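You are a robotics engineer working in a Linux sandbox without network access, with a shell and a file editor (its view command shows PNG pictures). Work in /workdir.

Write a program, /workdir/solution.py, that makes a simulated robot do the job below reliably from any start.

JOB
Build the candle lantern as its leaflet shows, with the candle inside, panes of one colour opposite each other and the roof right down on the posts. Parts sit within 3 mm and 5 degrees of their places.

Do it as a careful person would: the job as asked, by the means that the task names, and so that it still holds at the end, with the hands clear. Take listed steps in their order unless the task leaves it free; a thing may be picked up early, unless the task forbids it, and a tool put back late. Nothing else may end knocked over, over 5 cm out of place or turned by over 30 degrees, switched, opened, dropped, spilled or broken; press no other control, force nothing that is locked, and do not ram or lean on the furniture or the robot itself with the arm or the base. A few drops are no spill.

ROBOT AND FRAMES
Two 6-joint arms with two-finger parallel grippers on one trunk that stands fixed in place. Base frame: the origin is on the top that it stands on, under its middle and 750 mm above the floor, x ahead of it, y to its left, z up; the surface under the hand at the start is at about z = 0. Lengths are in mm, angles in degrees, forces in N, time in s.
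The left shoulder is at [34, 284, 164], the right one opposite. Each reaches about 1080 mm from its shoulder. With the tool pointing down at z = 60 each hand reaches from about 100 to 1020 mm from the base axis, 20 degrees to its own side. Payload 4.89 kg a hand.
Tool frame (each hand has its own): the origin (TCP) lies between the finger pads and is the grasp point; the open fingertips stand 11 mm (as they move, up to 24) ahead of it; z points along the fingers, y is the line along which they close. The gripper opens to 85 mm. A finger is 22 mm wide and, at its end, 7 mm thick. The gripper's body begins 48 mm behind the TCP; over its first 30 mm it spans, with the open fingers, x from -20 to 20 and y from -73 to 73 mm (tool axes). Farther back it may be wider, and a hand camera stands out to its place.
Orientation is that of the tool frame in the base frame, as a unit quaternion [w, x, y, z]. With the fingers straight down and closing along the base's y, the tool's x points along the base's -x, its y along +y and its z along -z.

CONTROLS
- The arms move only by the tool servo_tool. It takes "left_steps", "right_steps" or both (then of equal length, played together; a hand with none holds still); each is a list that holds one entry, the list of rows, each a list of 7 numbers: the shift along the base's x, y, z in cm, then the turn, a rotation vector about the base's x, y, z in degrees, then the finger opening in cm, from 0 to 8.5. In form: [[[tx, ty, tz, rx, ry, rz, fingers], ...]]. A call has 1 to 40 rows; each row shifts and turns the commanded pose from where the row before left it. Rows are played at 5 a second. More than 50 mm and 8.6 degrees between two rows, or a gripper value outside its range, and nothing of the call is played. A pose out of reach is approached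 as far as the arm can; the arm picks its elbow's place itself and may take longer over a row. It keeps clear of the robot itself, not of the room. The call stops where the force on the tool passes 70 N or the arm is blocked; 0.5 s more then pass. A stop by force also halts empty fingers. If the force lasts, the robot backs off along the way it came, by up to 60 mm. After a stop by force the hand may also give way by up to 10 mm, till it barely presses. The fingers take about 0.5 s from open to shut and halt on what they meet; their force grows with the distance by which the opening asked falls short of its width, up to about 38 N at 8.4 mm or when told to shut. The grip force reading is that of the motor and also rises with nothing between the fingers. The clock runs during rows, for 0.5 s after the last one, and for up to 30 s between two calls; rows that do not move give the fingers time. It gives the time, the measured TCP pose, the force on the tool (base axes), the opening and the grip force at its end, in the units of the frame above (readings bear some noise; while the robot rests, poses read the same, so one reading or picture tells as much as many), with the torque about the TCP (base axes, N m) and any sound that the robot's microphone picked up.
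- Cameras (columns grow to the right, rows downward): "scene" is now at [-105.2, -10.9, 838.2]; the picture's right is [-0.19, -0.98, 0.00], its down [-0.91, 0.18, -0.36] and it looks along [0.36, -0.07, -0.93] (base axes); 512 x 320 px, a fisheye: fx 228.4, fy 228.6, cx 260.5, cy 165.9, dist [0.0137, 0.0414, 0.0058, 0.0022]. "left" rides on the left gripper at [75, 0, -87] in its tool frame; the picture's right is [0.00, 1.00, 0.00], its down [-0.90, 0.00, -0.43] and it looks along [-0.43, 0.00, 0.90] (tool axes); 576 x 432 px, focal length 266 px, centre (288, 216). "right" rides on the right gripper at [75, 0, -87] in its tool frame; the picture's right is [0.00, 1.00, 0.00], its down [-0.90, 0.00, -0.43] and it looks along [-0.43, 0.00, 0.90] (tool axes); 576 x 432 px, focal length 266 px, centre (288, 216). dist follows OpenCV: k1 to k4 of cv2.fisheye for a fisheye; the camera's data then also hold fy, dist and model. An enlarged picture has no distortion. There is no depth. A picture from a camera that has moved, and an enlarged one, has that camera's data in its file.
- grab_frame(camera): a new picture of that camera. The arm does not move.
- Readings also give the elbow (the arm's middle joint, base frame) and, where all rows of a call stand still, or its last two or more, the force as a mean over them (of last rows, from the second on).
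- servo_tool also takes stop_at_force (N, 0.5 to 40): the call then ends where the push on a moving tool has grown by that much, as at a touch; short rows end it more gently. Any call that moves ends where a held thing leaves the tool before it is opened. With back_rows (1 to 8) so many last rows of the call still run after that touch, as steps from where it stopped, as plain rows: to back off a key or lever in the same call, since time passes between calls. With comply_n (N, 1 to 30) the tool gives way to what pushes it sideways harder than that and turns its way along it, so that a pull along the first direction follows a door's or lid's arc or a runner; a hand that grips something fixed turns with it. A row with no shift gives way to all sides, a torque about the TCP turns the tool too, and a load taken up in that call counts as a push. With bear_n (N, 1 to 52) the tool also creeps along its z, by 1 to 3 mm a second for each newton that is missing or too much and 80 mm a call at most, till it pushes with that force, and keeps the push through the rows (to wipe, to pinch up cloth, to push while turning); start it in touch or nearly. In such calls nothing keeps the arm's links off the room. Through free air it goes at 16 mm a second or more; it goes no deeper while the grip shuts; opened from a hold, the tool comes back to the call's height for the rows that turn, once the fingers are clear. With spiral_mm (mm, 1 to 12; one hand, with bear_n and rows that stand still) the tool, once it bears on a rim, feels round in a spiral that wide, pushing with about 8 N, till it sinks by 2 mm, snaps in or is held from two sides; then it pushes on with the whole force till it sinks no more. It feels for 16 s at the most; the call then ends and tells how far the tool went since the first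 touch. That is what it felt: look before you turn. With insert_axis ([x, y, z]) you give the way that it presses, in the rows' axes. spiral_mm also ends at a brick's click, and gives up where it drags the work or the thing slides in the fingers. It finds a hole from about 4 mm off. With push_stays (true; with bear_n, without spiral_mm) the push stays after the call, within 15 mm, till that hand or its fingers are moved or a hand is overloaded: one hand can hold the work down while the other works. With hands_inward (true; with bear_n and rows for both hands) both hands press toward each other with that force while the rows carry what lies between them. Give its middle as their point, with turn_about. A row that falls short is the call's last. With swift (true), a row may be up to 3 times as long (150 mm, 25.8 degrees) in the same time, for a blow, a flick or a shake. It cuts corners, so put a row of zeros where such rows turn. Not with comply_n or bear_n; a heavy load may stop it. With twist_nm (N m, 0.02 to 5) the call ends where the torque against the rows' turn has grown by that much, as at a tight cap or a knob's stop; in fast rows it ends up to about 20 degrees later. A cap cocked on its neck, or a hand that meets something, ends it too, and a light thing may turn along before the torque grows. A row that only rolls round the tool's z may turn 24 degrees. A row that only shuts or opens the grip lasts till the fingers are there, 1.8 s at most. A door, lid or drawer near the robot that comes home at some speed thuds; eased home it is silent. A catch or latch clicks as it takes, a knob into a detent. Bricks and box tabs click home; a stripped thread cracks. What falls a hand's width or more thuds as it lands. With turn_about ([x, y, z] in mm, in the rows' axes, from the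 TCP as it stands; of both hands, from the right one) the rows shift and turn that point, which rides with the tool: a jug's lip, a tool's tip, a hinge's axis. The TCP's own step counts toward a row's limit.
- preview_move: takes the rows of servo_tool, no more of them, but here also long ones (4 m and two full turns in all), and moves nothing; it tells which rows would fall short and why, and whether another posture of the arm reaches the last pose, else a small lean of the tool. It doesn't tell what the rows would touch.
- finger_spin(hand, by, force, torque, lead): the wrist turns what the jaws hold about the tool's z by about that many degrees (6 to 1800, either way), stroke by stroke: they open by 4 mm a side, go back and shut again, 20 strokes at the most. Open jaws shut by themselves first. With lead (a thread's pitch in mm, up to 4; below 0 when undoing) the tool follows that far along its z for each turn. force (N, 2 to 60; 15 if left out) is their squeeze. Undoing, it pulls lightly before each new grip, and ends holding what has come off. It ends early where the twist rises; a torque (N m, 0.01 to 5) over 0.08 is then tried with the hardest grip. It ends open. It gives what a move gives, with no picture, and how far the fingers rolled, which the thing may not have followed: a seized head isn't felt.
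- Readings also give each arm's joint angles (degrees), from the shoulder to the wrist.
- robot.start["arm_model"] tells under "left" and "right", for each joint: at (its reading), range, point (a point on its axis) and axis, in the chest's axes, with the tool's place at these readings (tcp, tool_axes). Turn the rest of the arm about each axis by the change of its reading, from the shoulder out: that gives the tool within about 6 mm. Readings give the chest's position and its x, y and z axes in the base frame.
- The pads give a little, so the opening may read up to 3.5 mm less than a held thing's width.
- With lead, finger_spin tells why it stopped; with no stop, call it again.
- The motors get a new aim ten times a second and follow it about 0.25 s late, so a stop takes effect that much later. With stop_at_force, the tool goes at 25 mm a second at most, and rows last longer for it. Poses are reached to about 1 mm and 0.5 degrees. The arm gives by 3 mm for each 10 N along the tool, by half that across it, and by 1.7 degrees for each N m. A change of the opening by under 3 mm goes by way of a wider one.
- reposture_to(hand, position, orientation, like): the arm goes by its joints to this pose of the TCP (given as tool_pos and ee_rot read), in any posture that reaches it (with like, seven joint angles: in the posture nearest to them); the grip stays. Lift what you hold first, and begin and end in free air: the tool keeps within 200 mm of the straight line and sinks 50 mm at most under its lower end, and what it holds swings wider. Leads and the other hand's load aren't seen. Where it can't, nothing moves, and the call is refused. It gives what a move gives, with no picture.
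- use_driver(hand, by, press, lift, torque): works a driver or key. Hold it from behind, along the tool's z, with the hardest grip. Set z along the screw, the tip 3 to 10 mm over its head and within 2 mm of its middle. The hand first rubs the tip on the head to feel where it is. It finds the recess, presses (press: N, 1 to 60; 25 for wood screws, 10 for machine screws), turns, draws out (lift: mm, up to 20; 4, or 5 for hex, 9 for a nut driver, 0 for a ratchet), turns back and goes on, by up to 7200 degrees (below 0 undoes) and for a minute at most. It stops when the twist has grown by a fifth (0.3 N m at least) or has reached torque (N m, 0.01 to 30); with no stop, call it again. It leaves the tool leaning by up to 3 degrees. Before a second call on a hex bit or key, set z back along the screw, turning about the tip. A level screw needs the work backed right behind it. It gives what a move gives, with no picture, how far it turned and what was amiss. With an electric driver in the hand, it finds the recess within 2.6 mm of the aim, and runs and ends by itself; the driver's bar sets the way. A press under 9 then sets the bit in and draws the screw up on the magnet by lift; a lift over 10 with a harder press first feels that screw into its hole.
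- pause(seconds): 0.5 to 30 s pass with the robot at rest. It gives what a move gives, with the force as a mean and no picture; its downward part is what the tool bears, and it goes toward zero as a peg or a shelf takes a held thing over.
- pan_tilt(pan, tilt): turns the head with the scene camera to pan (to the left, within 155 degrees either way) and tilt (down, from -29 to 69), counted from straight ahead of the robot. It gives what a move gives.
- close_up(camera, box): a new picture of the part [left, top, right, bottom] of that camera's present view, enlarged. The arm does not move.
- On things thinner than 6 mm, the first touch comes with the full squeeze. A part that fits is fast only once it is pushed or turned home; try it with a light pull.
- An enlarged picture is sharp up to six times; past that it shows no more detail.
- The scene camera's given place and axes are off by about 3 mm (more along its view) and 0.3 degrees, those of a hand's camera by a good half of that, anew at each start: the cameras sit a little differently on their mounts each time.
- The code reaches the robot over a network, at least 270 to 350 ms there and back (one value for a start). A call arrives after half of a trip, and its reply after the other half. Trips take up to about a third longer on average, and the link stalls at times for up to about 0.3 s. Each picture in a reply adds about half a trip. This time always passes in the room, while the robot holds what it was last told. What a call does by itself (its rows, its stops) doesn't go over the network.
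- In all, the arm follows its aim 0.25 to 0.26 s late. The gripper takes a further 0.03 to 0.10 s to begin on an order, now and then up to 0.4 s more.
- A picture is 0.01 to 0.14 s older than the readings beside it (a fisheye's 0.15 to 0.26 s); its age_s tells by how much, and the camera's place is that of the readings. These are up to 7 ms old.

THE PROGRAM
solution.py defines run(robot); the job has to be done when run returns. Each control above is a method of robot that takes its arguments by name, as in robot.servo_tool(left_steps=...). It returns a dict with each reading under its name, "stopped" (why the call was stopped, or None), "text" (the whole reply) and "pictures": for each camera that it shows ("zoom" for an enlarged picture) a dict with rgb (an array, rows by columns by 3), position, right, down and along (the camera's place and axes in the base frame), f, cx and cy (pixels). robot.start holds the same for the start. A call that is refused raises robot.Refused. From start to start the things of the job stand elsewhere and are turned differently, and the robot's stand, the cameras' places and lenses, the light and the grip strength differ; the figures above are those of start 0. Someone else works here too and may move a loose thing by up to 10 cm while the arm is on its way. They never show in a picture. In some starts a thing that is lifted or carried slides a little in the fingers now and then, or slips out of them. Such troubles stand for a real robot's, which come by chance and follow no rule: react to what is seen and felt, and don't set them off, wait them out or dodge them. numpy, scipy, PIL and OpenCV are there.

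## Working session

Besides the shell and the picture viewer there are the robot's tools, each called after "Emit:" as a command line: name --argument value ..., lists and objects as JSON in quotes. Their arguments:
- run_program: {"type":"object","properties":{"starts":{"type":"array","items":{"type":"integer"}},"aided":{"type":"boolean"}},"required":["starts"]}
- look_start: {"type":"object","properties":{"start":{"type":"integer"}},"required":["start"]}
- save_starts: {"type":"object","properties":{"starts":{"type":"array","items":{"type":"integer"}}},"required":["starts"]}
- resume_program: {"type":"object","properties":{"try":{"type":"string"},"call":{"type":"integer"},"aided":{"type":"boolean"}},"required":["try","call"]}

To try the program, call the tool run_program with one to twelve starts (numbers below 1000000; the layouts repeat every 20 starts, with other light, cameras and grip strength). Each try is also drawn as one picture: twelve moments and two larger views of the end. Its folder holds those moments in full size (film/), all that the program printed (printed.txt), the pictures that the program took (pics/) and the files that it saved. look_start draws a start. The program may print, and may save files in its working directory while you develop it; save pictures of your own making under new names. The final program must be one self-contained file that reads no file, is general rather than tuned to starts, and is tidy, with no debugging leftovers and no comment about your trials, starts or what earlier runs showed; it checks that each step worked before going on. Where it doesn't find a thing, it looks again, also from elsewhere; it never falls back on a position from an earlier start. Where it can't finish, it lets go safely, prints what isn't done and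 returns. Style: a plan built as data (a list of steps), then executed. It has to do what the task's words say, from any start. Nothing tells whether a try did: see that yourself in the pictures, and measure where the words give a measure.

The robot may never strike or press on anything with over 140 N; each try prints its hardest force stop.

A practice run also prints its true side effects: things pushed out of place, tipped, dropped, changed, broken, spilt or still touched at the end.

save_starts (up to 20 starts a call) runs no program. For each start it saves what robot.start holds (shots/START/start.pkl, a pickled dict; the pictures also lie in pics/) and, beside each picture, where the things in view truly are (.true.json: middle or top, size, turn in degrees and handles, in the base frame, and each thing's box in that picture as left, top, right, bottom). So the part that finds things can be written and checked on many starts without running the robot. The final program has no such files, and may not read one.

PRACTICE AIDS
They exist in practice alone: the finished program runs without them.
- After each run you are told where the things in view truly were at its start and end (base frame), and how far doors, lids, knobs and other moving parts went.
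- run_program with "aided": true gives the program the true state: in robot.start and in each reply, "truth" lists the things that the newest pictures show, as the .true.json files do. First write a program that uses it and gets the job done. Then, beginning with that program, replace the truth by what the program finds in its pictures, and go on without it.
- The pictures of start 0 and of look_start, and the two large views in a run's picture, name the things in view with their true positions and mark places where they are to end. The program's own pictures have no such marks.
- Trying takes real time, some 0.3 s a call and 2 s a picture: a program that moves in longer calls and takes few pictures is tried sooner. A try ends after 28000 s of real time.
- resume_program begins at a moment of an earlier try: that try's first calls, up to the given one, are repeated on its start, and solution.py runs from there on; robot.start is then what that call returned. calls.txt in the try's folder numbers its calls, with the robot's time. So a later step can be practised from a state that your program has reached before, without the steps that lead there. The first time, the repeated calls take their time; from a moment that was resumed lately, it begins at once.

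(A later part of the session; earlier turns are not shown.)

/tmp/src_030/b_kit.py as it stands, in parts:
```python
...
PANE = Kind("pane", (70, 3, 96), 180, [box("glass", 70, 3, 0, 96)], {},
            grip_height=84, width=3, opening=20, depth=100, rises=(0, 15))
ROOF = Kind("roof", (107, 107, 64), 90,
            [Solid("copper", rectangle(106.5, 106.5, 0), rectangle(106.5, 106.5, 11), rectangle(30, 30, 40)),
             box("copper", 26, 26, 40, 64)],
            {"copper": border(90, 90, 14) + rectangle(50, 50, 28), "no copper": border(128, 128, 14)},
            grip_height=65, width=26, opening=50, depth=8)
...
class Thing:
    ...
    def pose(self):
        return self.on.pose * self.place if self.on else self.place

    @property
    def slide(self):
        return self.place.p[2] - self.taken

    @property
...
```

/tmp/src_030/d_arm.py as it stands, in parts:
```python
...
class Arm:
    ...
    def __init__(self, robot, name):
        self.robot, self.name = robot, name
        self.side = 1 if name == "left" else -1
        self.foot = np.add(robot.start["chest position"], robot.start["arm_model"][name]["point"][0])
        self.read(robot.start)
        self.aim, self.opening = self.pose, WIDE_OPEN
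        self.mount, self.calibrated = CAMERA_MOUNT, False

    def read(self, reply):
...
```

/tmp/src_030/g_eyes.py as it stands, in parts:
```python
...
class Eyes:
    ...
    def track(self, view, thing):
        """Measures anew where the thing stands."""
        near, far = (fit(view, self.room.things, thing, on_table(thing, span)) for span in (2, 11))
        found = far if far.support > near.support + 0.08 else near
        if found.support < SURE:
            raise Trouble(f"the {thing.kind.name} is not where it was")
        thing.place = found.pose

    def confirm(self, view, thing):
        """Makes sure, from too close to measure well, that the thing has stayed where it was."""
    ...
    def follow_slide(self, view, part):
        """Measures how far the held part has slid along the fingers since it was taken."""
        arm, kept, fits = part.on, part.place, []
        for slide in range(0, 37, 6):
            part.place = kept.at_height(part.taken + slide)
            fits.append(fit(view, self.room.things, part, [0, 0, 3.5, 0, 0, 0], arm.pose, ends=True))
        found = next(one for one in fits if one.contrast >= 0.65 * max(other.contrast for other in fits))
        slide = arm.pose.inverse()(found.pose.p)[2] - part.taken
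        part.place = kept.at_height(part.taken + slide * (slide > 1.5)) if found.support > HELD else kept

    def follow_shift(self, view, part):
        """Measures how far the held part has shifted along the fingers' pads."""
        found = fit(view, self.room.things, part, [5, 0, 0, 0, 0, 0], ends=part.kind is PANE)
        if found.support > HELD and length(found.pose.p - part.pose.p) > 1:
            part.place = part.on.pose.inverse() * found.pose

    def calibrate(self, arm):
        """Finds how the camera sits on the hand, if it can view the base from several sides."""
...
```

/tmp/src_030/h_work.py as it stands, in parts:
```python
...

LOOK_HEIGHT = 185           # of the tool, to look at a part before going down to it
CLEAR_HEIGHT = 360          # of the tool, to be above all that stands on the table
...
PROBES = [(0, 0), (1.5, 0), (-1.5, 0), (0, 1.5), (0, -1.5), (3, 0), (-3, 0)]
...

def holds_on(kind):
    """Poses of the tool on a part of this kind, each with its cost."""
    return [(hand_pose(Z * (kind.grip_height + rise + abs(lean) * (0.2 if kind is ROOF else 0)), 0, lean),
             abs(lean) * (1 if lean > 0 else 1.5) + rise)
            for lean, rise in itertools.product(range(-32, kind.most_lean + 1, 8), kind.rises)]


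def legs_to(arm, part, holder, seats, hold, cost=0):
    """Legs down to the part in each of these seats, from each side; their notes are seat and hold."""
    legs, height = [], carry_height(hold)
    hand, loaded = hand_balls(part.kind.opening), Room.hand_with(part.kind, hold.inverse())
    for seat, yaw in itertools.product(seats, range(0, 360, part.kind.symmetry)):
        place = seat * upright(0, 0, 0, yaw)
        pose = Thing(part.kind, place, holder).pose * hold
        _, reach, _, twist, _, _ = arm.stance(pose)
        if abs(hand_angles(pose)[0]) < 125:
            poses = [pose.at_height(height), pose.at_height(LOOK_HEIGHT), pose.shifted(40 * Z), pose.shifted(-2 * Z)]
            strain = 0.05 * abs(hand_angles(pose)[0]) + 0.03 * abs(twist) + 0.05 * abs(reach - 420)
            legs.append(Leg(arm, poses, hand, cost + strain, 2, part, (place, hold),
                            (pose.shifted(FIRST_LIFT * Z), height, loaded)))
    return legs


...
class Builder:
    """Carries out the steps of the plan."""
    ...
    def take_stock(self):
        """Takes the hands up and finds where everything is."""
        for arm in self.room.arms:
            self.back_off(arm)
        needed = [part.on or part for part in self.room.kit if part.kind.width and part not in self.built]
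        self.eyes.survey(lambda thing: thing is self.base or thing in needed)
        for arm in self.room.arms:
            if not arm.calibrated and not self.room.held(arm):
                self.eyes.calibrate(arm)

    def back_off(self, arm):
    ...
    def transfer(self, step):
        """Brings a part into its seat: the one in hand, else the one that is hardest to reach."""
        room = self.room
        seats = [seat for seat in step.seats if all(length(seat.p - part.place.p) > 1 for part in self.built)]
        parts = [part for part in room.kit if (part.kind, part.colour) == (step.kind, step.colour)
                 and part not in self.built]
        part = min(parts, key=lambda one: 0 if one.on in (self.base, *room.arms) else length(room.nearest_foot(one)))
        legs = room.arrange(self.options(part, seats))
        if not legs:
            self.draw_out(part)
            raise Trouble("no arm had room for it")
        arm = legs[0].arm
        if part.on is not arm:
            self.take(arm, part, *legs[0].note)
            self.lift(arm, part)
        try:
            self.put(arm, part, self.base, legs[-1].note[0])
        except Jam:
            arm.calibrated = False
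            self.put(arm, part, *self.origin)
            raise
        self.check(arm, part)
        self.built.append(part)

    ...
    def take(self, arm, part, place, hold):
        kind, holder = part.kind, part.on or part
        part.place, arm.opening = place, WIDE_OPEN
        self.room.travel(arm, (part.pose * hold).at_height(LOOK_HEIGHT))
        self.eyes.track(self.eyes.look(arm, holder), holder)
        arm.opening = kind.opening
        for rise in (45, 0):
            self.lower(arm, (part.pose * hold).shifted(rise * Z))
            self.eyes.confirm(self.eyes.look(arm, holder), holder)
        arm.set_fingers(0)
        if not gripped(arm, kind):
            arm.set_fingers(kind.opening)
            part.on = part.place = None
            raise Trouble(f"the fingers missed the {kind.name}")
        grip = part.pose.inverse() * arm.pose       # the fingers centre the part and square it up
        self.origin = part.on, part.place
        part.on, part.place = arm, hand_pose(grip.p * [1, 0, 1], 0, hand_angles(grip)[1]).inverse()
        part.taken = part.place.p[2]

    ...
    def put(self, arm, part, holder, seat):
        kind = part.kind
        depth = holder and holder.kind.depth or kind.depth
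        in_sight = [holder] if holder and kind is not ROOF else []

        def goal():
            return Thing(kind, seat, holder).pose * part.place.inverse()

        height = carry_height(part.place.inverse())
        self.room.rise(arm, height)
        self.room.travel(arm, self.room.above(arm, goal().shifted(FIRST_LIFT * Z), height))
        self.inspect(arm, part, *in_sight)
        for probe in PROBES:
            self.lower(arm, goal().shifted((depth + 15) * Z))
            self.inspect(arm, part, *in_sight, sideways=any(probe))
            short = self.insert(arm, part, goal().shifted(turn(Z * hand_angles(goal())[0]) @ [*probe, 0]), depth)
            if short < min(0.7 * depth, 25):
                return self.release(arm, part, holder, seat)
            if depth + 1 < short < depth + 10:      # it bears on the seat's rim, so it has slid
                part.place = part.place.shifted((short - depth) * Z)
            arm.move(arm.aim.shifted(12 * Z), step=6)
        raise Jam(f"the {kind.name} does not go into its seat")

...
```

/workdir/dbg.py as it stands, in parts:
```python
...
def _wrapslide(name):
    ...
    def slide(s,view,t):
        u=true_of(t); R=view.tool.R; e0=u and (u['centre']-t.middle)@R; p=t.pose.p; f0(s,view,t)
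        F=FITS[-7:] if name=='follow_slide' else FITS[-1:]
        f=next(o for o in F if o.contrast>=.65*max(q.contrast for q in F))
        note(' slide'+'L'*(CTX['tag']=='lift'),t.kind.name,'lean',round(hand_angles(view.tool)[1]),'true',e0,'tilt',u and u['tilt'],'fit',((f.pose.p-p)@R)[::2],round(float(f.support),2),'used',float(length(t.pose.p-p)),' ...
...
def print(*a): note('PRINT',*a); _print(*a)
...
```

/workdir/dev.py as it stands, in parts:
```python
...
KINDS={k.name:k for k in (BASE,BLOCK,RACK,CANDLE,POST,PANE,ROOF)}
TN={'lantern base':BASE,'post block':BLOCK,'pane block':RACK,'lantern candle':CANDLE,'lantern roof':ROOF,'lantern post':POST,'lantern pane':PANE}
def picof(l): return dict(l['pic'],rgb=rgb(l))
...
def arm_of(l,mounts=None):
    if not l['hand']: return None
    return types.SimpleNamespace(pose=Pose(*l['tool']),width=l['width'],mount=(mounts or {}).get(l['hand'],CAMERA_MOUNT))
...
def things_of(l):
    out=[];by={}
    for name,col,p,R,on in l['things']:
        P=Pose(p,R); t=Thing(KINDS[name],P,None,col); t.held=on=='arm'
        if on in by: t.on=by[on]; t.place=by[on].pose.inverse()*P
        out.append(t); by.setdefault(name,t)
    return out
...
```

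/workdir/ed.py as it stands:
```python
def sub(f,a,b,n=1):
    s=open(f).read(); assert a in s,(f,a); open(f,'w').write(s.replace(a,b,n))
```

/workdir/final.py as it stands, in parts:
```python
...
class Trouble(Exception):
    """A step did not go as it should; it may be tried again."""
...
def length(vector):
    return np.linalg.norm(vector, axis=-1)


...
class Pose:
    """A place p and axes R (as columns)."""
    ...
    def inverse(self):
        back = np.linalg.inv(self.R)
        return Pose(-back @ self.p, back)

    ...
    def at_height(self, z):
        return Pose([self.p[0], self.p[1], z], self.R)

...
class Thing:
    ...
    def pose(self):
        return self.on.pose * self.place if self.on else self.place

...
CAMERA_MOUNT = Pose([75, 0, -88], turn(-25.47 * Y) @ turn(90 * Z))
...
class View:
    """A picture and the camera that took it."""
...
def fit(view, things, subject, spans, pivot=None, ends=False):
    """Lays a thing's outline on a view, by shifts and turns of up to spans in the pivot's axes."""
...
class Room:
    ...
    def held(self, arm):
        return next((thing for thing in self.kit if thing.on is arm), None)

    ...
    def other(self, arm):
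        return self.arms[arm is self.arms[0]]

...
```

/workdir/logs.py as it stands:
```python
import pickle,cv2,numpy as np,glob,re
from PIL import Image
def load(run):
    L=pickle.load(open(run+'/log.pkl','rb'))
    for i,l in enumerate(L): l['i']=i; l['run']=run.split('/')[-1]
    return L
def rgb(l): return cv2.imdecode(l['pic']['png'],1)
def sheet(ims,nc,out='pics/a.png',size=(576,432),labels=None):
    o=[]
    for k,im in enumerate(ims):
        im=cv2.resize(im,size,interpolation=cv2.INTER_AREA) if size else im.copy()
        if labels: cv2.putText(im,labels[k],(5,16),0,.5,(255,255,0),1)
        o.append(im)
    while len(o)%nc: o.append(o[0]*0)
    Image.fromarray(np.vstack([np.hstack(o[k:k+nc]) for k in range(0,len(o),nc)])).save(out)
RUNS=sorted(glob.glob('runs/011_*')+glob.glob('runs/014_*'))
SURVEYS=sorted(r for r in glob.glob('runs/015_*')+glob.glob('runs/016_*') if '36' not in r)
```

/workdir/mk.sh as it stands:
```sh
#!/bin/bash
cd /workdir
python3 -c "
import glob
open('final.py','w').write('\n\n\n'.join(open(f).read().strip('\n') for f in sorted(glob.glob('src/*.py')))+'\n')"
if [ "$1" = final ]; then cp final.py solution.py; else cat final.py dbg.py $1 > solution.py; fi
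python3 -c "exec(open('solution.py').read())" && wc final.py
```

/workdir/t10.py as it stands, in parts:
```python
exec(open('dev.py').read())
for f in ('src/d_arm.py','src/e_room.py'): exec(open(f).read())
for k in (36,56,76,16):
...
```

```bash
cd /workdir; cat > t43.py <<'E'
from dev import *
import sys
from multiprocessing import Pool
kind=KINDS[sys.argv[1]]; every=int(sys.argv[2]); VAR=eval(sys.argv[3]); SS=eval(sys.argv[4])
def cases(run):
    L=load(run); out=[]
    for l in L:
        if l['tag'] not in('lift','put') or not l['hand']: continue
        T=things_of(l); held=[t for t in T if t.held]
        if not held or held[0].kind is not kind: continue
        part=held[0]; tr=[t for t in l['truth'] if TN.get(t['name']) is kind]
        if not tr: continue
        u=min(tr,key=lambda u:length(u['centre']-part.middle))
        if length(u['centre']-part.middle)>30: continue
        out.append((l,u))
    return out[::every]
def work(run):
    res=[]
    for l,u in cases(run):
        arm=arm_of(l,{l['hand']:Pose(*l['mount'])}); v=View(picof(l),arm)
        T=things_of(l); part=[t for t in T if t.held][0]
        e=((u['centre']-part.middle)@arm.pose.R)[2]
        kept=arm.pose.inverse()*part.pose; part.on=arm; z=kept.p[2]
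        if abs(e)>2.5: z+=e
        for s in SS:
            part.taken=z-s; row={}
            for k,(ends,spans) in enumerate(VAR):
                fits=[]; t0=time.process_time()
                for slide in range(0,37,6):
                    part.place=kept.at_height(part.taken+slide)
                    fits.append(fit(v,T,part,spans,arm.pose,ends=ends))
                row[str((ends,spans))]=[(arm.pose.inverse()(f.pose.p)[2]-z,f.support,f.contrast,time.process_time()-t0) for f in fits]
            res.append((l['run'],l['i'],s,row))
    return res
if __name__=='__main__':
    runs=[r[:-8] for r in sorted(glob.glob('runs/02[3-9]_*/log.pkl')) if '024_start136' not in r]
    with Pool(2) as p: R=sum(p.map(work,runs,1),[])
    pickle.dump(R,open(f'/tmp/slide_{kind.name}.pkl','wb'))
E
cat > t44.py <<'E'
import pickle,sys,numpy as np
R=pickle.load(open(f'/tmp/slide_{sys.argv[1]}.pkl','rb')); SS=sorted({r[2] for r in R}); print(len(R)//len(SS))
for key in R[0][3]:
    print(key,'cpu',round(np.mean([r[3][key][0][3] for r in R]),2))
    for share in (.65,.8,.9,1):
        out=[]
        for s in SS:
            E=[]
            for run,i,s0,row in R:
                if s0!=s: continue
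                F=row[key]; f=next(o for o in F if o[2]>=share*max(q[2] for q in F))
                E.append(f[0] if f[1]>.45 else -s)
            E=np.array(E); out.append(f"s{s}: med {np.median(E):+.1f} >2.5:{(abs(E)>2.5).sum():3d} >5:{(abs(E)>5).sum():3d}")
        print('  ',share,' | '.join(out))
E
time OMP_NUM_THREADS=1 python3 t43.py roof 1 "[(False,[0,0,3.5,0,0,0]),(False,[2,0,3.5,0,0,0]),(False,[0,0,3.5,0,2,0])]" "(0,7)"; python3 t44.py roof
```

```text
165
(False, [0, 0, 3.5, 0, 0, 0]) cpu 0.33
   0.65 s0: med -0.5 >2.5:  0 >5:  0 | s7: med -1.0 >2.5: 15 >5: 14
   0.8 s0: med -0.5 >2.5:  0 >5:  0 | s7: med -0.8 >2.5:  9 >5:  8
   0.9 s0: med -0.5 >2.5:  1 >5:  0 | s7: med -0.6 >2.5:  6 >5:  4
   1 s0: med -0.5 >2.5:  2 >5:  0 | s7: med -0.5 >2.5:  6 >5:  4
(False, [2, 0, 3.5, 0, 0, 0]) cpu 0.41
   0.65 s0: med -0.9 >2.5:  3 >5:  0 | s7: med -1.1 >2.5: 10 >5:  0
   0.8 s0: med -0.9 >2.5:  3 >5:  0 | s7: med -1.0 >2.5:  8 >5:  0
   0.9 s0: med -0.9 >2.5:  3 >5:  0 | s7: med -0.9 >2.5:  3 >5:  0
   1 s0: med -0.9 >2.5:  3 >5:  0 | s7: med -0.9 >2.5:  3 >5:  0
(False, [0, 0, 3.5, 0, 2, 0]) cpu 0.42
   0.65 s0: med -0.7 >2.5:  2 >5:  0 | s7: med -1.3 >2.5: 12 >5:  0
   0.8 s0: med -0.7 >2.5:  2 >5:  0 | s7: med -1.3 >2.5:  9 >5:  0
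   0.9 s0: med -0.7 >2.5:  3 >5:  0 | s7: med -1.0 >2.5:  5 >5:  0
   1 s0: med -0.6 >2.5:  3 >5:  0 | s7: med -0.7 >2.5:  3 >5:  0
real	3m50.580s
user	6m28.884s
sys	0m3.174s
```

```bash
cd /workdir; export OMP_NUM_THREADS=1; V="[(True,[0,0,3.5,0,0,0]),(False,[0,0,3.5,0,0,0]),(False,[2,0,3.5,0,0,0])]"; time python3 t43.py candle 2 "$V" "(0,7,14)"; python3 t44.py candle
```

```text
116
(True, [0, 0, 3.5, 0, 0, 0]) cpu 0.49
   0.65 s0: med -0.2 >2.5:  2 >5:  0 | s7: med -0.2 >2.5:  4 >5:  1 | s14: med -0.3 >2.5:  3 >5:  1
   0.8 s0: med -0.2 >2.5:  2 >5:  0 | s7: med -0.2 >2.5:  3 >5:  1 | s14: med -0.3 >2.5:  3 >5:  1
   0.9 s0: med -0.2 >2.5:  2 >5:  0 | s7: med -0.2 >2.5:  3 >5:  1 | s14: med -0.3 >2.5:  3 >5:  1
   1 s0: med -0.2 >2.5:  2 >5:  0 | s7: med -0.1 >2.5:  2 >5:  0 | s14: med -0.1 >2.5:  2 >5:  0
(False, [0, 0, 3.5, 0, 0, 0]) cpu 0.49
   0.65 s0: med +0.0 >2.5:  1 >5:  0 | s7: med -0.2 >2.5: 18 >5: 17 | s14: med -0.6 >2.5: 31 >5: 31
   0.8 s0: med +0.0 >2.5:  1 >5:  0 | s7: med -0.2 >2.5: 16 >5: 15 | s14: med -0.4 >2.5: 20 >5: 20
   0.9 s0: med +0.0 >2.5:  1 >5:  0 | s7: med -0.1 >2.5: 16 >5: 15 | s14: med -0.4 >2.5: 17 >5: 17
   1 s0: med +0.0 >2.5:  2 >5:  0 | s7: med +0.0 >2.5: 14 >5: 12 | s14: med -0.1 >2.5: 14 >5: 13
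(False, [2, 0, 3.5, 0, 0, 0]) cpu 0.74
   0.65 s0: med +0.4 >2.5:  1 >5:  0 | s7: med -1.9 >2.5: 55 >5: 23 | s14: med -4.8 >2.5: 77 >5: 56
   0.8 s0: med +0.4 >2.5:  2 >5:  0 | s7: med -1.2 >2.5: 41 >5: 13 | s14: med -1.4 >2.5: 46 >5: 27
   0.9 s0: med +0.4 >2.5:  3 >5:  0 | s7: med -0.5 >2.5: 23 >5:  8 | s14: med -0.8 >2.5: 23 >5: 14
   1 s0: med +0.7 >2.5: 11 >5:  0 | s7: med +0.5 >2.5: 22 >5:  6 | s14: med +0.7 >2.5: 17 >5:  9
real	5m56.564s
user	10m0.775s
sys	0m14.149s
```

```bash
cd /workdir; export OMP_NUM_THREADS=1; V="[(True,[0,0,3.5,0,0,0]),(False,[0,0,3.5,0,0,0])]"; time python3 t43.py pane 5 "$V" "(0,7,14)"; python3 t44.py pane
```

```text
180
(True, [0, 0, 3.5, 0, 0, 0]) cpu 0.34
   0.65 s0: med +0.0 >2.5:  3 >5:  3 | s7: med +0.0 >2.5: 27 >5: 18 | s14: med +0.0 >2.5: 26 >5: 18
   0.8 s0: med +0.1 >2.5:  9 >5:  7 | s7: med +0.1 >2.5: 24 >5: 17 | s14: med +0.0 >2.5: 24 >5: 18
   0.9 s0: med +0.1 >2.5: 12 >5: 10 | s7: med +0.1 >2.5: 26 >5: 19 | s14: med +0.0 >2.5: 25 >5: 20
   1 s0: med +0.1 >2.5: 26 >5: 19 | s7: med +0.1 >2.5: 34 >5: 27 | s14: med +0.1 >2.5: 29 >5: 26
(False, [0, 0, 3.5, 0, 0, 0]) cpu 0.4
   0.65 s0: med +0.1 >2.5:  5 >5:  5 | s7: med -2.0 >2.5: 84 >5: 53 | s14: med -5.3 >2.5:179 >5:179
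   0.8 s0: med +0.1 >2.5: 14 >5: 13 | s7: med -1.4 >2.5: 82 >5: 51 | s14: med -5.3 >2.5:168 >5:168
   0.9 s0: med +0.1 >2.5: 20 >5: 20 | s7: med -1.0 >2.5: 81 >5: 50 | s14: med -5.3 >2.5:160 >5:159
   1 s0: med +0.2 >2.5: 35 >5: 29 | s7: med +0.1 >2.5: 51 >5: 41 | s14: med -0.1 >2.5: 83 >5: 78
real	3m51.946s
user	6m54.939s
sys	0m3.741s
```

```bash
cd /workdir; export OMP_NUM_THREADS=1; V="[(True,[0,0,3.5,0,0,0]),(False,[0,0,3.5,0,0,0])]"; time python3 t43.py post 5 "$V" "(0,7,14)"; python3 t44.py post
```

```text
174
(True, [0, 0, 3.5, 0, 0, 0]) cpu 0.47
   0.65 s0: med -0.9 >2.5:  1 >5:  0 | s7: med -1.1 >2.5:  6 >5:  1 | s14: med -1.0 >2.5:  6 >5:  2
   0.8 s0: med -0.9 >2.5:  1 >5:  0 | s7: med -1.0 >2.5:  2 >5:  0 | s14: med -1.0 >2.5:  1 >5:  0
   0.9 s0: med -0.9 >2.5:  1 >5:  0 | s7: med -1.0 >2.5:  2 >5:  0 | s14: med -1.0 >2.5:  1 >5:  0
   1 s0: med -0.9 >2.5:  1 >5:  0 | s7: med -1.0 >2.5:  1 >5:  0 | s14: med -0.9 >2.5:  1 >5:  0
(False, [0, 0, 3.5, 0, 0, 0]) cpu 0.43
   0.65 s0: med -1.0 >2.5:  1 >5:  0 | s7: med -1.5 >2.5: 51 >5: 32 | s14: med -14.0 >2.5:173 >5:173
   0.8 s0: med -1.0 >2.5:  1 >5:  0 | s7: med -1.0 >2.5:  6 >5:  1 | s14: med -13.4 >2.5:123 >5:119
   0.9 s0: med -1.0 >2.5:  1 >5:  0 | s7: med -1.0 >2.5:  3 >5:  0 | s14: med -1.2 >2.5: 34 >5: 32
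   1 s0: med -1.0 >2.5:  1 >5:  0 | s7: med -1.0 >2.5:  1 >5:  0 | s14: med -1.0 >2.5:  1 >5:  0
real	4m19.977s
user	7m57.244s
sys	0m3.174s
```

```bash
cd /workdir; cat > /tmp/e.py <<'E'
from ed import sub
sub('src/g_eyes.py','''        arm, kept, fits = part.on, part.place, []
        for slide in range(0, 37, 6):
            part.place = kept.at_height(part.taken + slide)
            fits.append(fit(view, self.room.things, part, [0, 0, 3.5, 0, 0, 0], arm.pose, ends=True))
        found = next(one for one in fits if one.contrast >= 0.65 * max(other.contrast for other in fits))
''','''        arm, kept, fits, flat = part.on, part.place, [], part.kind is ROOF
        for slide in range(0, 37, 6):
            part.place = kept.at_height(part.taken + slide)
            fits.append(fit(view, self.room.things, part, [2 * flat, 0, 3.5, 0, 0, 0], arm.pose, ends=not flat))
        # What shows through a pane may be clearer than its own end, so there the shortest likely slide counts.
        enough = max(one.contrast for one in fits) * (0.65 if part.kind is PANE else 1)
        found = next(one for one in fits if one.contrast >= enough)
''')
sub('src/g_eyes.py','''        thing.place = found.pose

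    def confirm''','''        thing.pose = found.pose

    def confirm''')
sub('src/g_eyes.py','''            part.place = part.on.pose.inverse() * found.pose
''','''            part.pose = found.pose
''')
sub('src/b_kit.py','''        return self.on.pose * self.place if self.on else self.place
''','''        return self.on.pose * self.place if self.on else self.place

    @pose.setter
    def pose(self, pose):
        self.place = self.on.pose.inverse() * pose if self.on else pose
''')
sub('src/d_arm.py','''        self.mount, self.calibrated = CAMERA_MOUNT, False
''','''        self.mount, self.calibrated, self.in_doubt = CAMERA_MOUNT, False, False
''')
sub('src/h_work.py','''            if not arm.calibrated and not self.room.held(arm):
                self.eyes.calibrate(arm)
''','''            if (arm.in_doubt or not arm.calibrated) and not self.room.held(arm):
                arm.in_doubt = False
                self.eyes.calibrate(arm)
''')
sub('src/h_work.py','''            arm.calibrated = False
''','''            arm.in_doubt = True
''')
sub('src/h_work.py','''        kind, holder = part.kind, part.on or part
''','''        kind = part.kind
        holder = part if kind is ROOF else part.on or part
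''')
sub('src/h_work.py','''            if short < min(0.7 * depth, 25):
''','''            if not holder or short < min(0.7 * depth, 25):
''')
E
PYTHONPATH=. python3 /tmp/e.py
sed -i 's/f=next(o for o in F if o.contrast>=.65\*max/f=next(o for o in F if o.contrast>=(.65 if t.kind is PANE else 1)*max/' dbg.py
cat > x_roof.py <<'E'
# test: first a jam of the roof, then a failed check with the roof on
_ins=Builder.insert; CNT={'jam':0,'check':0}
def ins(arm,part,goal,depth):
    r=_ins(arm,part,goal,depth)
    if part.kind is ROOF and goal.p[2]>150 and CNT['jam']<2:
        CNT['jam']+=1; return 8
    return r
Builder.insert=staticmethod(ins)
_put=Builder.put
def put(s,arm,part,holder,seat):
    global PROBES
    keep=PROBES
    if part.kind is ROOF and CNT['jam']<2: PROBES=PROBES[:2]
    try: _put(s,arm,part,holder,seat)
    finally: PROBES=keep
Builder.put=put
_chk=Builder.check
def chk(s,arm,part):
    _chk(s,arm,part)
    if part.kind is ROOF and not CNT['check']:
        CNT['check']=1; arm.in_doubt=True; raise Trouble('forced check failure')
Builder.check=chk
E
./mk.sh x_roof.py
```

```text
 1383  8494 69242 final.py
```

Emit:
run_program --starts '[219,224,233]' --aided true

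```text
start 219: the program ran to its end; ended at 976 s after 614 calls; force stops 0; side effects: none; picture: runs/035_start219/film.png
truly, at the start (base frame, mm): lantern base middle [406.0, -39.0, 14.0], turned -124.0 degrees; lantern post middle [421.0, 199.0, 69.0], turned -114.0 degrees; lantern post middle [446.0, 254.0, 69.0], turned -114.0 degrees; lantern post middle [391.0, 279.0, 69.0], turned -114.0 degrees; lantern post middle [366.0, 224.0, 69.0], turned -114.0 degrees; lantern pane middle [246.0, -250.0, 56.0], turned -69.0 degrees; lantern pane middle [291.0, -233.0, 56.0], turned -69.0 degrees; lantern pane middle [381.0, -199.0, 56.0], turned -69.0 degrees; lantern pane middle [336.0, -216.0, 56.0], turned -69.0 degrees; lantern candle middle [275.0, -37.0, 28.0], turned 75.0 degrees; lantern roof middle [184.0, 164.0, 32.0], turned 76.0 degrees; wick rod middle [419.0, 416.0, 71.0], turned 90.0 degrees; lantern leaflet middle [629.0, 107.0, 133.0], turned -89.0 degrees; wick rod middle [417.0, 472.0, 71.0], turned 90.0 degrees; wick rod middle [363.0, 418.0, 71.0], turned 90.0 degrees; post block middle [406.0, 239.0, 14.0], turned -114.0 degrees
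truly, at the end (base frame, mm): lantern base middle [406.0, -39.0, 14.0], turned -124.0 degrees; lantern post middle [418.0, -95.0, 69.0], turned -124.0 degrees; lantern post middle [462.0, -28.0, 69.0], turned -124.0 degrees; lantern post middle [395.0, 17.0, 69.0], turned -124.0 degrees; lantern post middle [351.0, -50.0, 69.0], turned -123.0 degrees; lantern pane middle [373.0, -17.0, 76.0], turned 56.0 degrees; lantern pane middle [384.0, -72.0, 76.0], turned -34.0 degrees; lantern pane middle [440.0, -61.0, 76.0], turned 56.0 degrees; lantern pane middle [429.0, -7.0, 76.0], turned -34.0 degrees; lantern candle middle [407.0, -39.0, 51.0], turned 65.0 degrees; lantern roof middle [406.0, -39.0, 152.0], turned 56.0 degrees; wick rod middle [419.0, 416.0, 71.0], turned 90.0 degrees; wick rod middle [363.0, 418.0, 71.0], turned 90.0 degrees; wick rod middle [417.0, 472.0, 71.0], turned 90.0 degrees; wick rod middle [361.0, 472.0, 71.0], turned 90.0 degrees; post block middle [405.0, 240.0, 14.0], turned -115.0 degrees
roof down on the posts: the roof does not go into its seat
roof down on the posts: forced check failure
roof down on the posts: no clear way for the right arm
roof down on the posts: no clear way for the right arm
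roof down on the posts: no clear way for the right arm
roof down on the posts: no clear way for the right arm
Giving up, as it failed 6 times. Not done: roof down on the posts

start 224: the program ran to its end; ended at 939 s after 608 calls; force stops 0; side effects: none; picture: runs/035_start224/film.png
truly, at the start (base frame, mm): lantern base middle [367.0, -112.0, 14.0], turned -26.0 degrees; lantern post middle [444.0, 103.0, 69.0], turned -66.0 degrees; lantern post middle [420.0, 158.0, 69.0], turned -66.0 degrees; lantern post middle [365.0, 133.0, 69.0], turned -66.0 degrees; lantern post middle [390.0, 78.0, 69.0], turned -66.0 degrees; lantern pane middle [331.0, -300.0, 56.0], turned -96.0 degrees; lantern pane middle [379.0, -305.0, 56.0], turned -96.0 degrees; lantern pane middle [475.0, -315.0, 56.0], turned -96.0 degrees; lantern pane middle [427.0, -310.0, 56.0], turned -96.0 degrees; lantern candle middle [240.0, -192.0, 28.0], turned -146.0 degrees; lantern roof middle [231.0, 112.0, 32.0], turned -84.0 degrees; wick rod middle [419.0, 316.0, 71.0], turned 90.0 degrees; wick rod middle [417.0, 372.0, 71.0], turned 90.0 degrees; post block middle [405.0, 118.0, 14.0], turned -66.0 degrees; rod block middle [390.0, 345.0, 20.0], turned -90.0 degrees; lantern leaflet middle [643.0, -101.0, 133.0], turned -88.0 degrees
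truly, at the end (base frame, mm): lantern base middle [367.0, -112.0, 14.0], turned -26.0 degrees; lantern post middle [385.0, -165.0, 69.0], turned -117.0 degrees; lantern post middle [313.0, -129.0, 69.0], turned -116.0 degrees; lantern post middle [349.0, -58.0, 69.0], turned -116.0 degrees; lantern post middle [420.0, -93.0, 69.0], turned -116.0 degrees; lantern pane middle [385.0, -76.0, 76.0], turned 154.0 degrees; lantern pane middle [331.0, -94.0, 76.0], turned -116.0 degrees; lantern pane middle [348.0, -147.0, 76.0], turned 153.0 degrees; lantern candle middle [367.0, -111.0, 51.0], turned -166.0 degrees; lantern roof middle [367.0, -111.0, 152.0], turned -117.0 degrees; wick rod middle [419.0, 316.0, 71.0], turned 90.0 degrees; wick rod middle [417.0, 372.0, 71.0], turned 90.0 degrees; wick rod middle [363.0, 318.0, 71.0], turned 90.0 degrees; wick rod middle [361.0, 372.0, 71.0], turned 90.0 degrees; rod block middle [390.0, 345.0, 20.0], turned -90.0 degrees; pane block middle [403.0, -307.0, 13.0], turned -96.0 degrees
roof down on the posts: the roof does not go into its seat
roof down on the posts: forced check failure
roof down on the posts: no clear way for the right arm
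roof down on the posts: no clear way for the right arm
roof down on the posts: no clear way for the right arm
roof down on the posts: no clear way for the right arm
Giving up, as it failed 6 times. Not done: roof down on the posts

start 233: the program ran to its end; ended at 962 s after 610 calls; force stops 0; side effects: none; picture: runs/035_start233/film.png
truly, at the start (base frame, mm): lantern base middle [418.0, -29.0, 14.0], turned 152.0 degrees; lantern post middle [458.0, 223.0, 69.0], turned -68.0 degrees; lantern post middle [435.0, 279.0, 69.0], turned -68.0 degrees; lantern post middle [379.0, 256.0, 69.0], turned -68.0 degrees; lantern post middle [402.0, 200.0, 69.0], turned -68.0 degrees; lantern pane middle [276.0, -211.0, 56.0], turned -99.0 degrees; lantern pane middle [324.0, -219.0, 56.0], turned -99.0 degrees; lantern pane middle [418.0, -234.0, 56.0], turned -99.0 degrees; lantern pane middle [371.0, -226.0, 56.0], turned -99.0 degrees; lantern candle middle [259.0, 19.0, 28.0], turned 30.0 degrees; lantern roof middle [139.0, 91.0, 32.0], turned -149.0 degrees; lantern leaflet middle [629.0, -81.0, 133.0], turned -86.0 degrees; wick rod middle [419.0, 416.0, 71.0], turned 90.0 degrees; wick rod middle [363.0, 418.0, 71.0], turned 90.0 degrees; wick rod middle [417.0, 472.0, 71.0], turned 90.0 degrees; post block middle [418.0, 240.0, 14.0], turned -68.0 degrees
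truly, at the end (base frame, mm): lantern base middle [418.0, -29.0, 14.0], turned 152.0 degrees; lantern post middle [434.0, -83.0, 69.0], turned -118.0 degrees; lantern post middle [364.0, -45.0, 69.0], turned -118.0 degrees; lantern post middle [402.0, 25.0, 69.0], turned -118.0 degrees; lantern post middle [472.0, -12.0, 69.0], turned -118.0 degrees; lantern pane middle [383.0, -10.0, 76.0], turned -118.0 degrees; lantern pane middle [398.0, -64.0, 76.0], turned 152.0 degrees; lantern pane middle [436.0, 6.0, 76.0], turned 152.0 degrees; lantern candle middle [418.0, -29.0, 51.0], turned 8.0 degrees; lantern roof middle [419.0, -29.0, 152.0], turned 152.0 degrees; wick rod middle [419.0, 416.0, 71.0], turned 90.0 degrees; wick rod middle [363.0, 418.0, 71.0], turned 90.0 degrees; wick rod middle [417.0, 472.0, 71.0], turned 90.0 degrees; wick rod middle [361.0, 472.0, 71.0], turned 90.0 degrees; post block middle [418.0, 240.0, 14.0], turned -68.0 degrees; pane block middle [347.0, -222.0, 13.0], turned -99.0 degrees
roof down on the posts: the roof has moved
roof down on the posts: the roof does not go into its seat
roof down on the posts: forced check failure
roof down on the posts: no clear way for the right arm
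roof down on the posts: no clear way for the right arm
roof down on the posts: no clear way for the right arm
Giving up, as it failed 6 times. Not done: roof down on the posts
```

```bash
cd /workdir; cat > /tmp/e.py <<'E'
from ed import sub
sub('src/h_work.py','''def holds_on(kind):''','''def looking(pose):
    """The pose of the tool from which it looks at a part before going down to this one."""
    return pose.at_height(max(LOOK_HEIGHT, pose.p[2] + 70))


def holds_on(kind):''')
sub('src/h_work.py','''pose.at_height(height), pose.at_height(LOOK_HEIGHT), pose''','''pose.at_height(height), looking(pose), pose''')
sub('src/h_work.py','''(part.pose * hold).at_height(LOOK_HEIGHT))''','''looking(part.pose * hold))''')
sub('src/h_work.py','''LOOK_HEIGHT = 185           # of the tool, to look at a part before going down to it''','''LOOK_HEIGHT = 185           # of the tool, at the least, to look at a part''')
E
PYTHONPATH=. python3 /tmp/e.py; ./mk.sh x_roof.py; grep -n "roof" runs/035_start219/notes.txt | cut -c1-220 | tail -32
```

```text
 1388  8517 69375 final.py
114:[73 t=687]  confirm roof 1.0 1.1
115:[74 t=695]  confirm roof 1.0 0.4
116:[75 t=699]  slideL roof lean 0 true [-0.5  0.1  0.4] tilt 0 fit [ 0.3 -0.2] 1.0 used 0.0 w 25.9
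117:[76 t=706]  slide roof lean 0 true [ 0.4 -0.2 -0. ] tilt 0 fit [ 0.1 -0.1] 0.8 used 0.0 w 25.9
118:[77 t=711]  slide roof lean 0 true [0.2 0.1 0.4] tilt 0 fit [ 0.1 -0.1] 0.8 used 0.0 w 25.9
119:[77 t=723]  insert roof [0.8 0.4 0. ] [-0.5  0.1  0. ]
120:[78 t=730]  slide roof lean 0 true [-0.3 -0.2  0.3] tilt 0 fit [-1.6  0. ] 0.8 used 1.6 w 25.9
121:[78 t=742]  insert roof [-0.6  0.1  0.1] [-0.5  0.2  1.6]
122:[79 t=748]  slide roof lean 0 true [ 0.9  0.3 -0.2] tilt 0 fit [-0.1 -0.2] 0.8 used 0.0 w 25.9
123:[80 t=760]  slide roof lean 0 true [ 1.8 -0.2 -0.5] tilt 0 fit [-0.  -0.4] 0.8 used 0.0 w 25.9
124:[80 t=770]  insert roof [ 0.  -1.5  0. ] [-2.4  2.2  4.7]
125:[80 t=775] PRINT roof down on the posts: the roof does not go into its seat
126:[83 t=786] survey [-540.  736.] [('base', [404.0, -40.0], 56), ('lock', [403.0, 239.0], 65), ('rack', [308.0, -227.0], 111), ('roof', [180.0, 163.0], -15)] ['a', 'b', 'b', 'a']
128:[86 t=816] TAKE roof left [180.4 162.5] [-15.  -0.   0.] h 65.0
129:[87 t=824]  track take roof [0.97, 0.98] 214 moved 2.2 err [0.1 0.7 0. ] yaw 0.2 tilt 0
130:[88 t=832]  confirm roof 0.9 0.5
131:[89 t=840]  confirm roof 0.9 0.5
132:[90 t=844]  slideL roof lean 0 true [ 0.9 -0.1 -0.4] tilt 0 fit [-1.6  3.1] 0.7 used 3.1 w 26.0
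133:[91 t=851]  slide roof lean 0 true [ 0.5  0.2 -3.6] tilt 0 fit [-1.3 -0.3] 0.7 used 0.3 w 26.0
134:[92 t=858]  slide roof lean 0 true [ 0.2  0.3 -2.5] tilt 0 fit [-1.4  0. ] 0.7 used 0.0 w 26.0
135:[92 t=867]  insert roof [ 0.6 -0.5 -2.7] [-0.6  0.5  1.3]
136:[93 t=874]  check roof 1.0 [ 0.6 -0.1 -1.2] err [ 0.5  0.4 -0. ] yaw 0.1 tilt 0
137:[93 t=874] PRINT roof down on the posts: forced check failure
140:[98 t=922] TAKE roof right [406.7 -36.8] [56. -0.  0.] h 65.0
141:[98 t=922] PRINT roof down on the posts: no clear way for the right arm
143:[101 t=932] TAKE roof right [406.8 -37.6] [56. -0.  0.] h 65.0
144:[101 t=932] PRINT roof down on the posts: no clear way for the right arm
146:[104 t=946] TAKE roof right [406.7 -37.6] [56. -0.  0.] h 65.0
147:[104 t=946] PRINT roof down on the posts: no clear way for the right arm
149:[107 t=960] TAKE roof right [406.7 -37.8] [56. -0.  0.] h 65.0
150:[107 t=960] PRINT roof down on the posts: no clear way for the right arm
151:[107 t=960] PRINT Giving up, as it failed 6 times. Not done: roof down on the posts
```

Emit:
run_program --starts '[219,224,236]' --aided true

```text
start 219: the program ran to its end; ended at 963 s after 608 calls; force stops 0; side effects: none; picture: runs/036_start219/film.png
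truly, at the start (base frame, mm): lantern base middle [406.0, -39.0, 14.0], turned -124.0 degrees; lantern post middle [421.0, 199.0, 69.0], turned -114.0 degrees; lantern post middle [446.0, 254.0, 69.0], turned -114.0 degrees; lantern post middle [391.0, 279.0, 69.0], turned -114.0 degrees; lantern post middle [366.0, 224.0, 69.0], turned -114.0 degrees; lantern pane middle [246.0, -250.0, 56.0], turned -69.0 degrees; lantern pane middle [291.0, -233.0, 56.0], turned -69.0 degrees; lantern pane middle [381.0, -199.0, 56.0], turned -69.0 degrees; lantern pane middle [336.0, -216.0, 56.0], turned -69.0 degrees; lantern candle middle [275.0, -37.0, 28.0], turned 75.0 degrees; lantern roof middle [184.0, 164.0, 32.0], turned 76.0 degrees; wick rod middle [419.0, 416.0, 71.0], turned 90.0 degrees; lantern leaflet middle [629.0, 107.0, 133.0], turned -89.0 degrees; wick rod middle [417.0, 472.0, 71.0], turned 90.0 degrees; wick rod middle [363.0, 418.0, 71.0], turned 90.0 degrees; post block middle [406.0, 239.0, 14.0], turned -114.0 degrees
truly, at the end (base frame, mm): lantern base middle [406.0, -39.0, 14.0], turned -124.0 degrees; lantern post middle [418.0, -94.0, 69.0], turned -124.0 degrees; lantern post middle [462.0, -28.0, 69.0], turned -123.0 degrees; lantern post middle [395.0, 17.0, 69.0], turned -124.0 degrees; lantern post middle [351.0, -50.0, 69.0], turned -123.0 degrees; lantern pane middle [373.0, -16.0, 76.0], turned 56.0 degrees; lantern pane middle [384.0, -71.0, 76.0], turned -34.0 degrees; lantern pane middle [440.0, -61.0, 76.0], turned 57.0 degrees; lantern pane middle [428.0, -6.0, 76.0], turned -33.0 degrees; lantern roof middle [405.0, -38.0, 152.0], turned 57.0 degrees; wick rod middle [419.0, 416.0, 71.0], turned 90.0 degrees; wick rod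 middle [363.0, 418.0, 71.0], turned 90.0 degrees; wick rod middle [361.0, 472.0, 71.0], turned 90.0 degrees; post block middle [406.0, 239.0, 14.0], turned -114.0 degrees; lantern leaflet middle [629.0, 107.0, 133.0], turned -89.0 degrees; pane block middle [314.0, -224.0, 13.0], turned -70.0 degrees
roof down on the posts: the roof does not go into its seat
roof down on the posts: forced check failure
The lantern is built.

start 224: the program ran to its end; ended at 937 s after 600 calls; force stops 0; side effects: none; picture: runs/036_start224/film.png
truly, at the start (base frame, mm): lantern base middle [367.0, -112.0, 14.0], turned -26.0 degrees; lantern post middle [444.0, 103.0, 69.0], turned -66.0 degrees; lantern post middle [420.0, 158.0, 69.0], turned -66.0 degrees; lantern post middle [365.0, 133.0, 69.0], turned -66.0 degrees; lantern post middle [390.0, 78.0, 69.0], turned -66.0 degrees; lantern pane middle [331.0, -300.0, 56.0], turned -96.0 degrees; lantern pane middle [379.0, -305.0, 56.0], turned -96.0 degrees; lantern pane middle [475.0, -315.0, 56.0], turned -96.0 degrees; lantern pane middle [427.0, -310.0, 56.0], turned -96.0 degrees; lantern candle middle [240.0, -192.0, 28.0], turned -146.0 degrees; lantern roof middle [231.0, 112.0, 32.0], turned -84.0 degrees; wick rod middle [419.0, 316.0, 71.0], turned 90.0 degrees; wick rod middle [417.0, 372.0, 71.0], turned 90.0 degrees; post block middle [405.0, 118.0, 14.0], turned -66.0 degrees; rod block middle [390.0, 345.0, 20.0], turned -90.0 degrees; lantern leaflet middle [643.0, -101.0, 133.0], turned -88.0 degrees
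truly, at the end (base frame, mm): lantern base middle [367.0, -112.0, 14.0], turned -26.0 degrees; lantern post middle [385.0, -165.0, 69.0], turned -116.0 degrees; lantern post middle [313.0, -130.0, 69.0], turned -116.0 degrees; lantern post middle [348.0, -58.0, 69.0], turned -116.0 degrees; lantern post middle [420.0, -93.0, 69.0], turned -116.0 degrees; lantern pane middle [384.0, -76.0, 76.0], turned 154.0 degrees; lantern pane middle [331.0, -94.0, 76.0], turned -116.0 degrees; lantern pane middle [349.0, -148.0, 76.0], turned 154.0 degrees; lantern candle middle [366.0, -111.0, 51.0], turned -166.0 degrees; lantern roof middle [367.0, -112.0, 152.0], turned -115.0 degrees; wick rod middle [419.0, 316.0, 71.0], turned 90.0 degrees; wick rod middle [417.0, 372.0, 71.0], turned 90.0 degrees; wick rod middle [363.0, 318.0, 71.0], turned 90.0 degrees; wick rod middle [361.0, 372.0, 71.0], turned 90.0 degrees; pane block middle [402.0, -307.0, 13.0], turned -96.0 degrees; rod block middle [390.0, 345.0, 20.0], turned -90.0 degrees
roof down on the posts: the roof does not go into its seat
roof down on the posts: forced check failure
The lantern is built.

start 236: the program ran to its end; ended at 935 s after 578 calls; force stops 0; side effects: none; picture: runs/036_start236/film.png
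truly, at the start (base frame, mm): lantern base middle [401.0, -282.0, 14.0], turned 144.0 degrees; lantern post middle [451.0, -111.0, 69.0], turned -93.0 degrees; lantern post middle [454.0, -51.0, 69.0], turned -93.0 degrees; lantern post middle [394.0, -48.0, 69.0], turned -93.0 degrees; lantern post middle [391.0, -108.0, 69.0], turned -93.0 degrees; lantern pane middle [269.0, -553.0, 56.0], turned -66.0 degrees; lantern pane middle [313.0, -534.0, 56.0], turned -66.0 degrees; lantern pane middle [401.0, -495.0, 56.0], turned -66.0 degrees; lantern pane middle [357.0, -515.0, 56.0], turned -66.0 degrees; lantern candle middle [223.0, -273.0, 28.0], turned 58.0 degrees; lantern roof middle [93.0, -236.0, 32.0], turned 100.0 degrees; wick rod middle [419.0, 116.0, 71.0], turned 90.0 degrees; wick rod middle [363.0, 118.0, 71.0], turned 90.0 degrees; lantern leaflet middle [619.0, -227.0, 133.0], turned -88.0 degrees; post block middle [423.0, -80.0, 14.0], turned -93.0 degrees; wick rod middle [417.0, 172.0, 71.0], turned 90.0 degrees
truly, at the end (base frame, mm): lantern base middle [401.0, -282.0, 14.0], turned 144.0 degrees; lantern post middle [392.0, -227.0, 69.0], turned -125.0 degrees; lantern post middle [345.0, -291.0, 69.0], turned -125.0 degrees; lantern post middle [457.0, -273.0, 69.0], turned -126.0 degrees; lantern pane middle [424.0, -250.0, 76.0], turned -36.0 degrees; lantern pane middle [369.0, -260.0, 76.0], turned 54.0 degrees; lantern roof middle [402.0, -282.0, 152.0], turned -36.0 degrees; wick rod middle [417.0, 172.0, 71.0], turned 90.0 degrees; wick rod middle [361.0, 172.0, 71.0], turned 90.0 degrees; wick rod middle [419.0, 116.0, 71.0], turned 90.0 degrees; wick rod middle [363.0, 118.0, 71.0], turned 90.0 degrees; lantern leaflet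 middle [619.0, -227.0, 133.0], turned -88.0 degrees; taper rack leaflet middle [639.0, 370.0, 133.0], turned -90.0 degrees; rack base middle [390.0, 370.0, 59.0], turned -90.0 degrees; rod block middle [390.0, 145.0, 20.0], turned -90.0 degrees; post block middle [423.0, -80.0, 14.0], turned -93.0 degrees
roof down on the posts: the roof does not go into its seat
roof down on the posts: forced check failure
The lantern is built.
```

```bash
cd /workdir; ls -d runs/0{18,19,2,3}*/ | wc -l; grep -H "left the fingers\|slid in\|Giving" runs/0{18,19,2,3}*/printed.txt | cut -c6-170; echo; grep -h "slide" runs/0{18,19,2,3}*/notes.txt | grep -v "used 0.0" | awk '{print $3,$4}' | sort | uniq -c
```

```text
114
018_start103/printed.txt:Giving up, as it failed 5 times. Not done: blue pane 1 between the posts; blue pane 2 between the posts; roof down on the posts
018_start107/printed.txt:Giving up, as it failed 5 times. Not done: blue pane 2 between the posts; roof down on the posts
019_start101/printed.txt:Giving up, as it failed 5 times. Not done: amber pane 2 between the posts; blue pane 1 between the posts; blue pane 2 between the posts; roo
019_start111/printed.txt:Giving up, as it failed 5 times. Not done: candle into the round recess; post 1 into a corner socket; post 2 into a corner socket; post 3 in
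019_start118/printed.txt:Giving up, as it failed 5 times. Not done: candle into the round recess; post 1 into a corner socket; post 2 into a corner socket; post 3 in
023_start110/printed.txt:candle into the round recess: the candle slid in the fingers
023_start112/printed.txt:post 1 into a corner socket: the post slid in the fingers
024_start121/printed.txt:Giving up, as it failed 6 times. Not done: candle into the round recess; post 1 into a corner socket; post 2 into a corner socket; post 3 in
024_start133/printed.txt:blue pane 1 between the posts: the pane slid in the fingers
024_start133/printed.txt:blue pane 1 between the posts: the pane slid in the fingers
024_start136/printed.txt:Giving up, as it failed 6 times. Not done: roof down on the posts
024_start143/printed.txt:blue pane 2 between the posts: the pane slid in the fingers
024_start143/printed.txt:Giving up, as it failed 6 times. Not done: blue pane 2 between the posts; roof down on the posts
025_start151/printed.txt:amber pane 2 between the posts: the pane slid in the fingers
025_start176/printed.txt:Giving up, as it failed 6 times. Not done: amber pane 1 between the posts; amber pane 2 between the posts; blue pane 1 between the posts; bl
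026_start143/printed.txt:amber pane 1 between the posts: the pane slid in the fingers
026_start143/printed.txt:Giving up, as it failed 6 times. Not done: amber pane 1 between the posts; amber pane 2 between the posts; blue pane 1 between the posts; bl
029_start200/printed.txt:blue pane 2 between the posts: the pane slid in the fingers
029_start201/printed.txt:amber pane 2 between the posts: the pane slid in the fingers
029_start201/printed.txt:blue pane 1 between the posts: the pane slid in the fingers
030_start1008/printed.txt:Giving up, as it failed 6 times. Not done: blue pane 2 between the posts; roof down on the posts
030_start1010/printed.txt:blue pane 1 between the posts: the pane slid in the fingers
033_start1015/printed.txt:blue pane 1 between the posts: the pane slid in the fingers
033_start1015/printed.txt:blue pane 2 between the posts: the pane slid in the fingers
033_start1019/printed.txt:roof down on the posts: the roof has left the fingers
033_start1019/printed.txt:Giving up, as it failed 6 times. Not done: roof down on the posts
035_start219/printed.txt:Giving up, as it failed 6 times. Not done: roof down on the posts
035_start224/printed.txt:Giving up, as it failed 6 times. Not done: roof down on the posts
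035_start233/printed.txt:Giving up, as it failed 6 times. Not done: roof down on the posts

     10 slide candle
     63 slide pane
     16 slide post
     15 slide roof
      2 slideL candle
     12 slideL pane
      3 slideL post
      3 slideL roof
```

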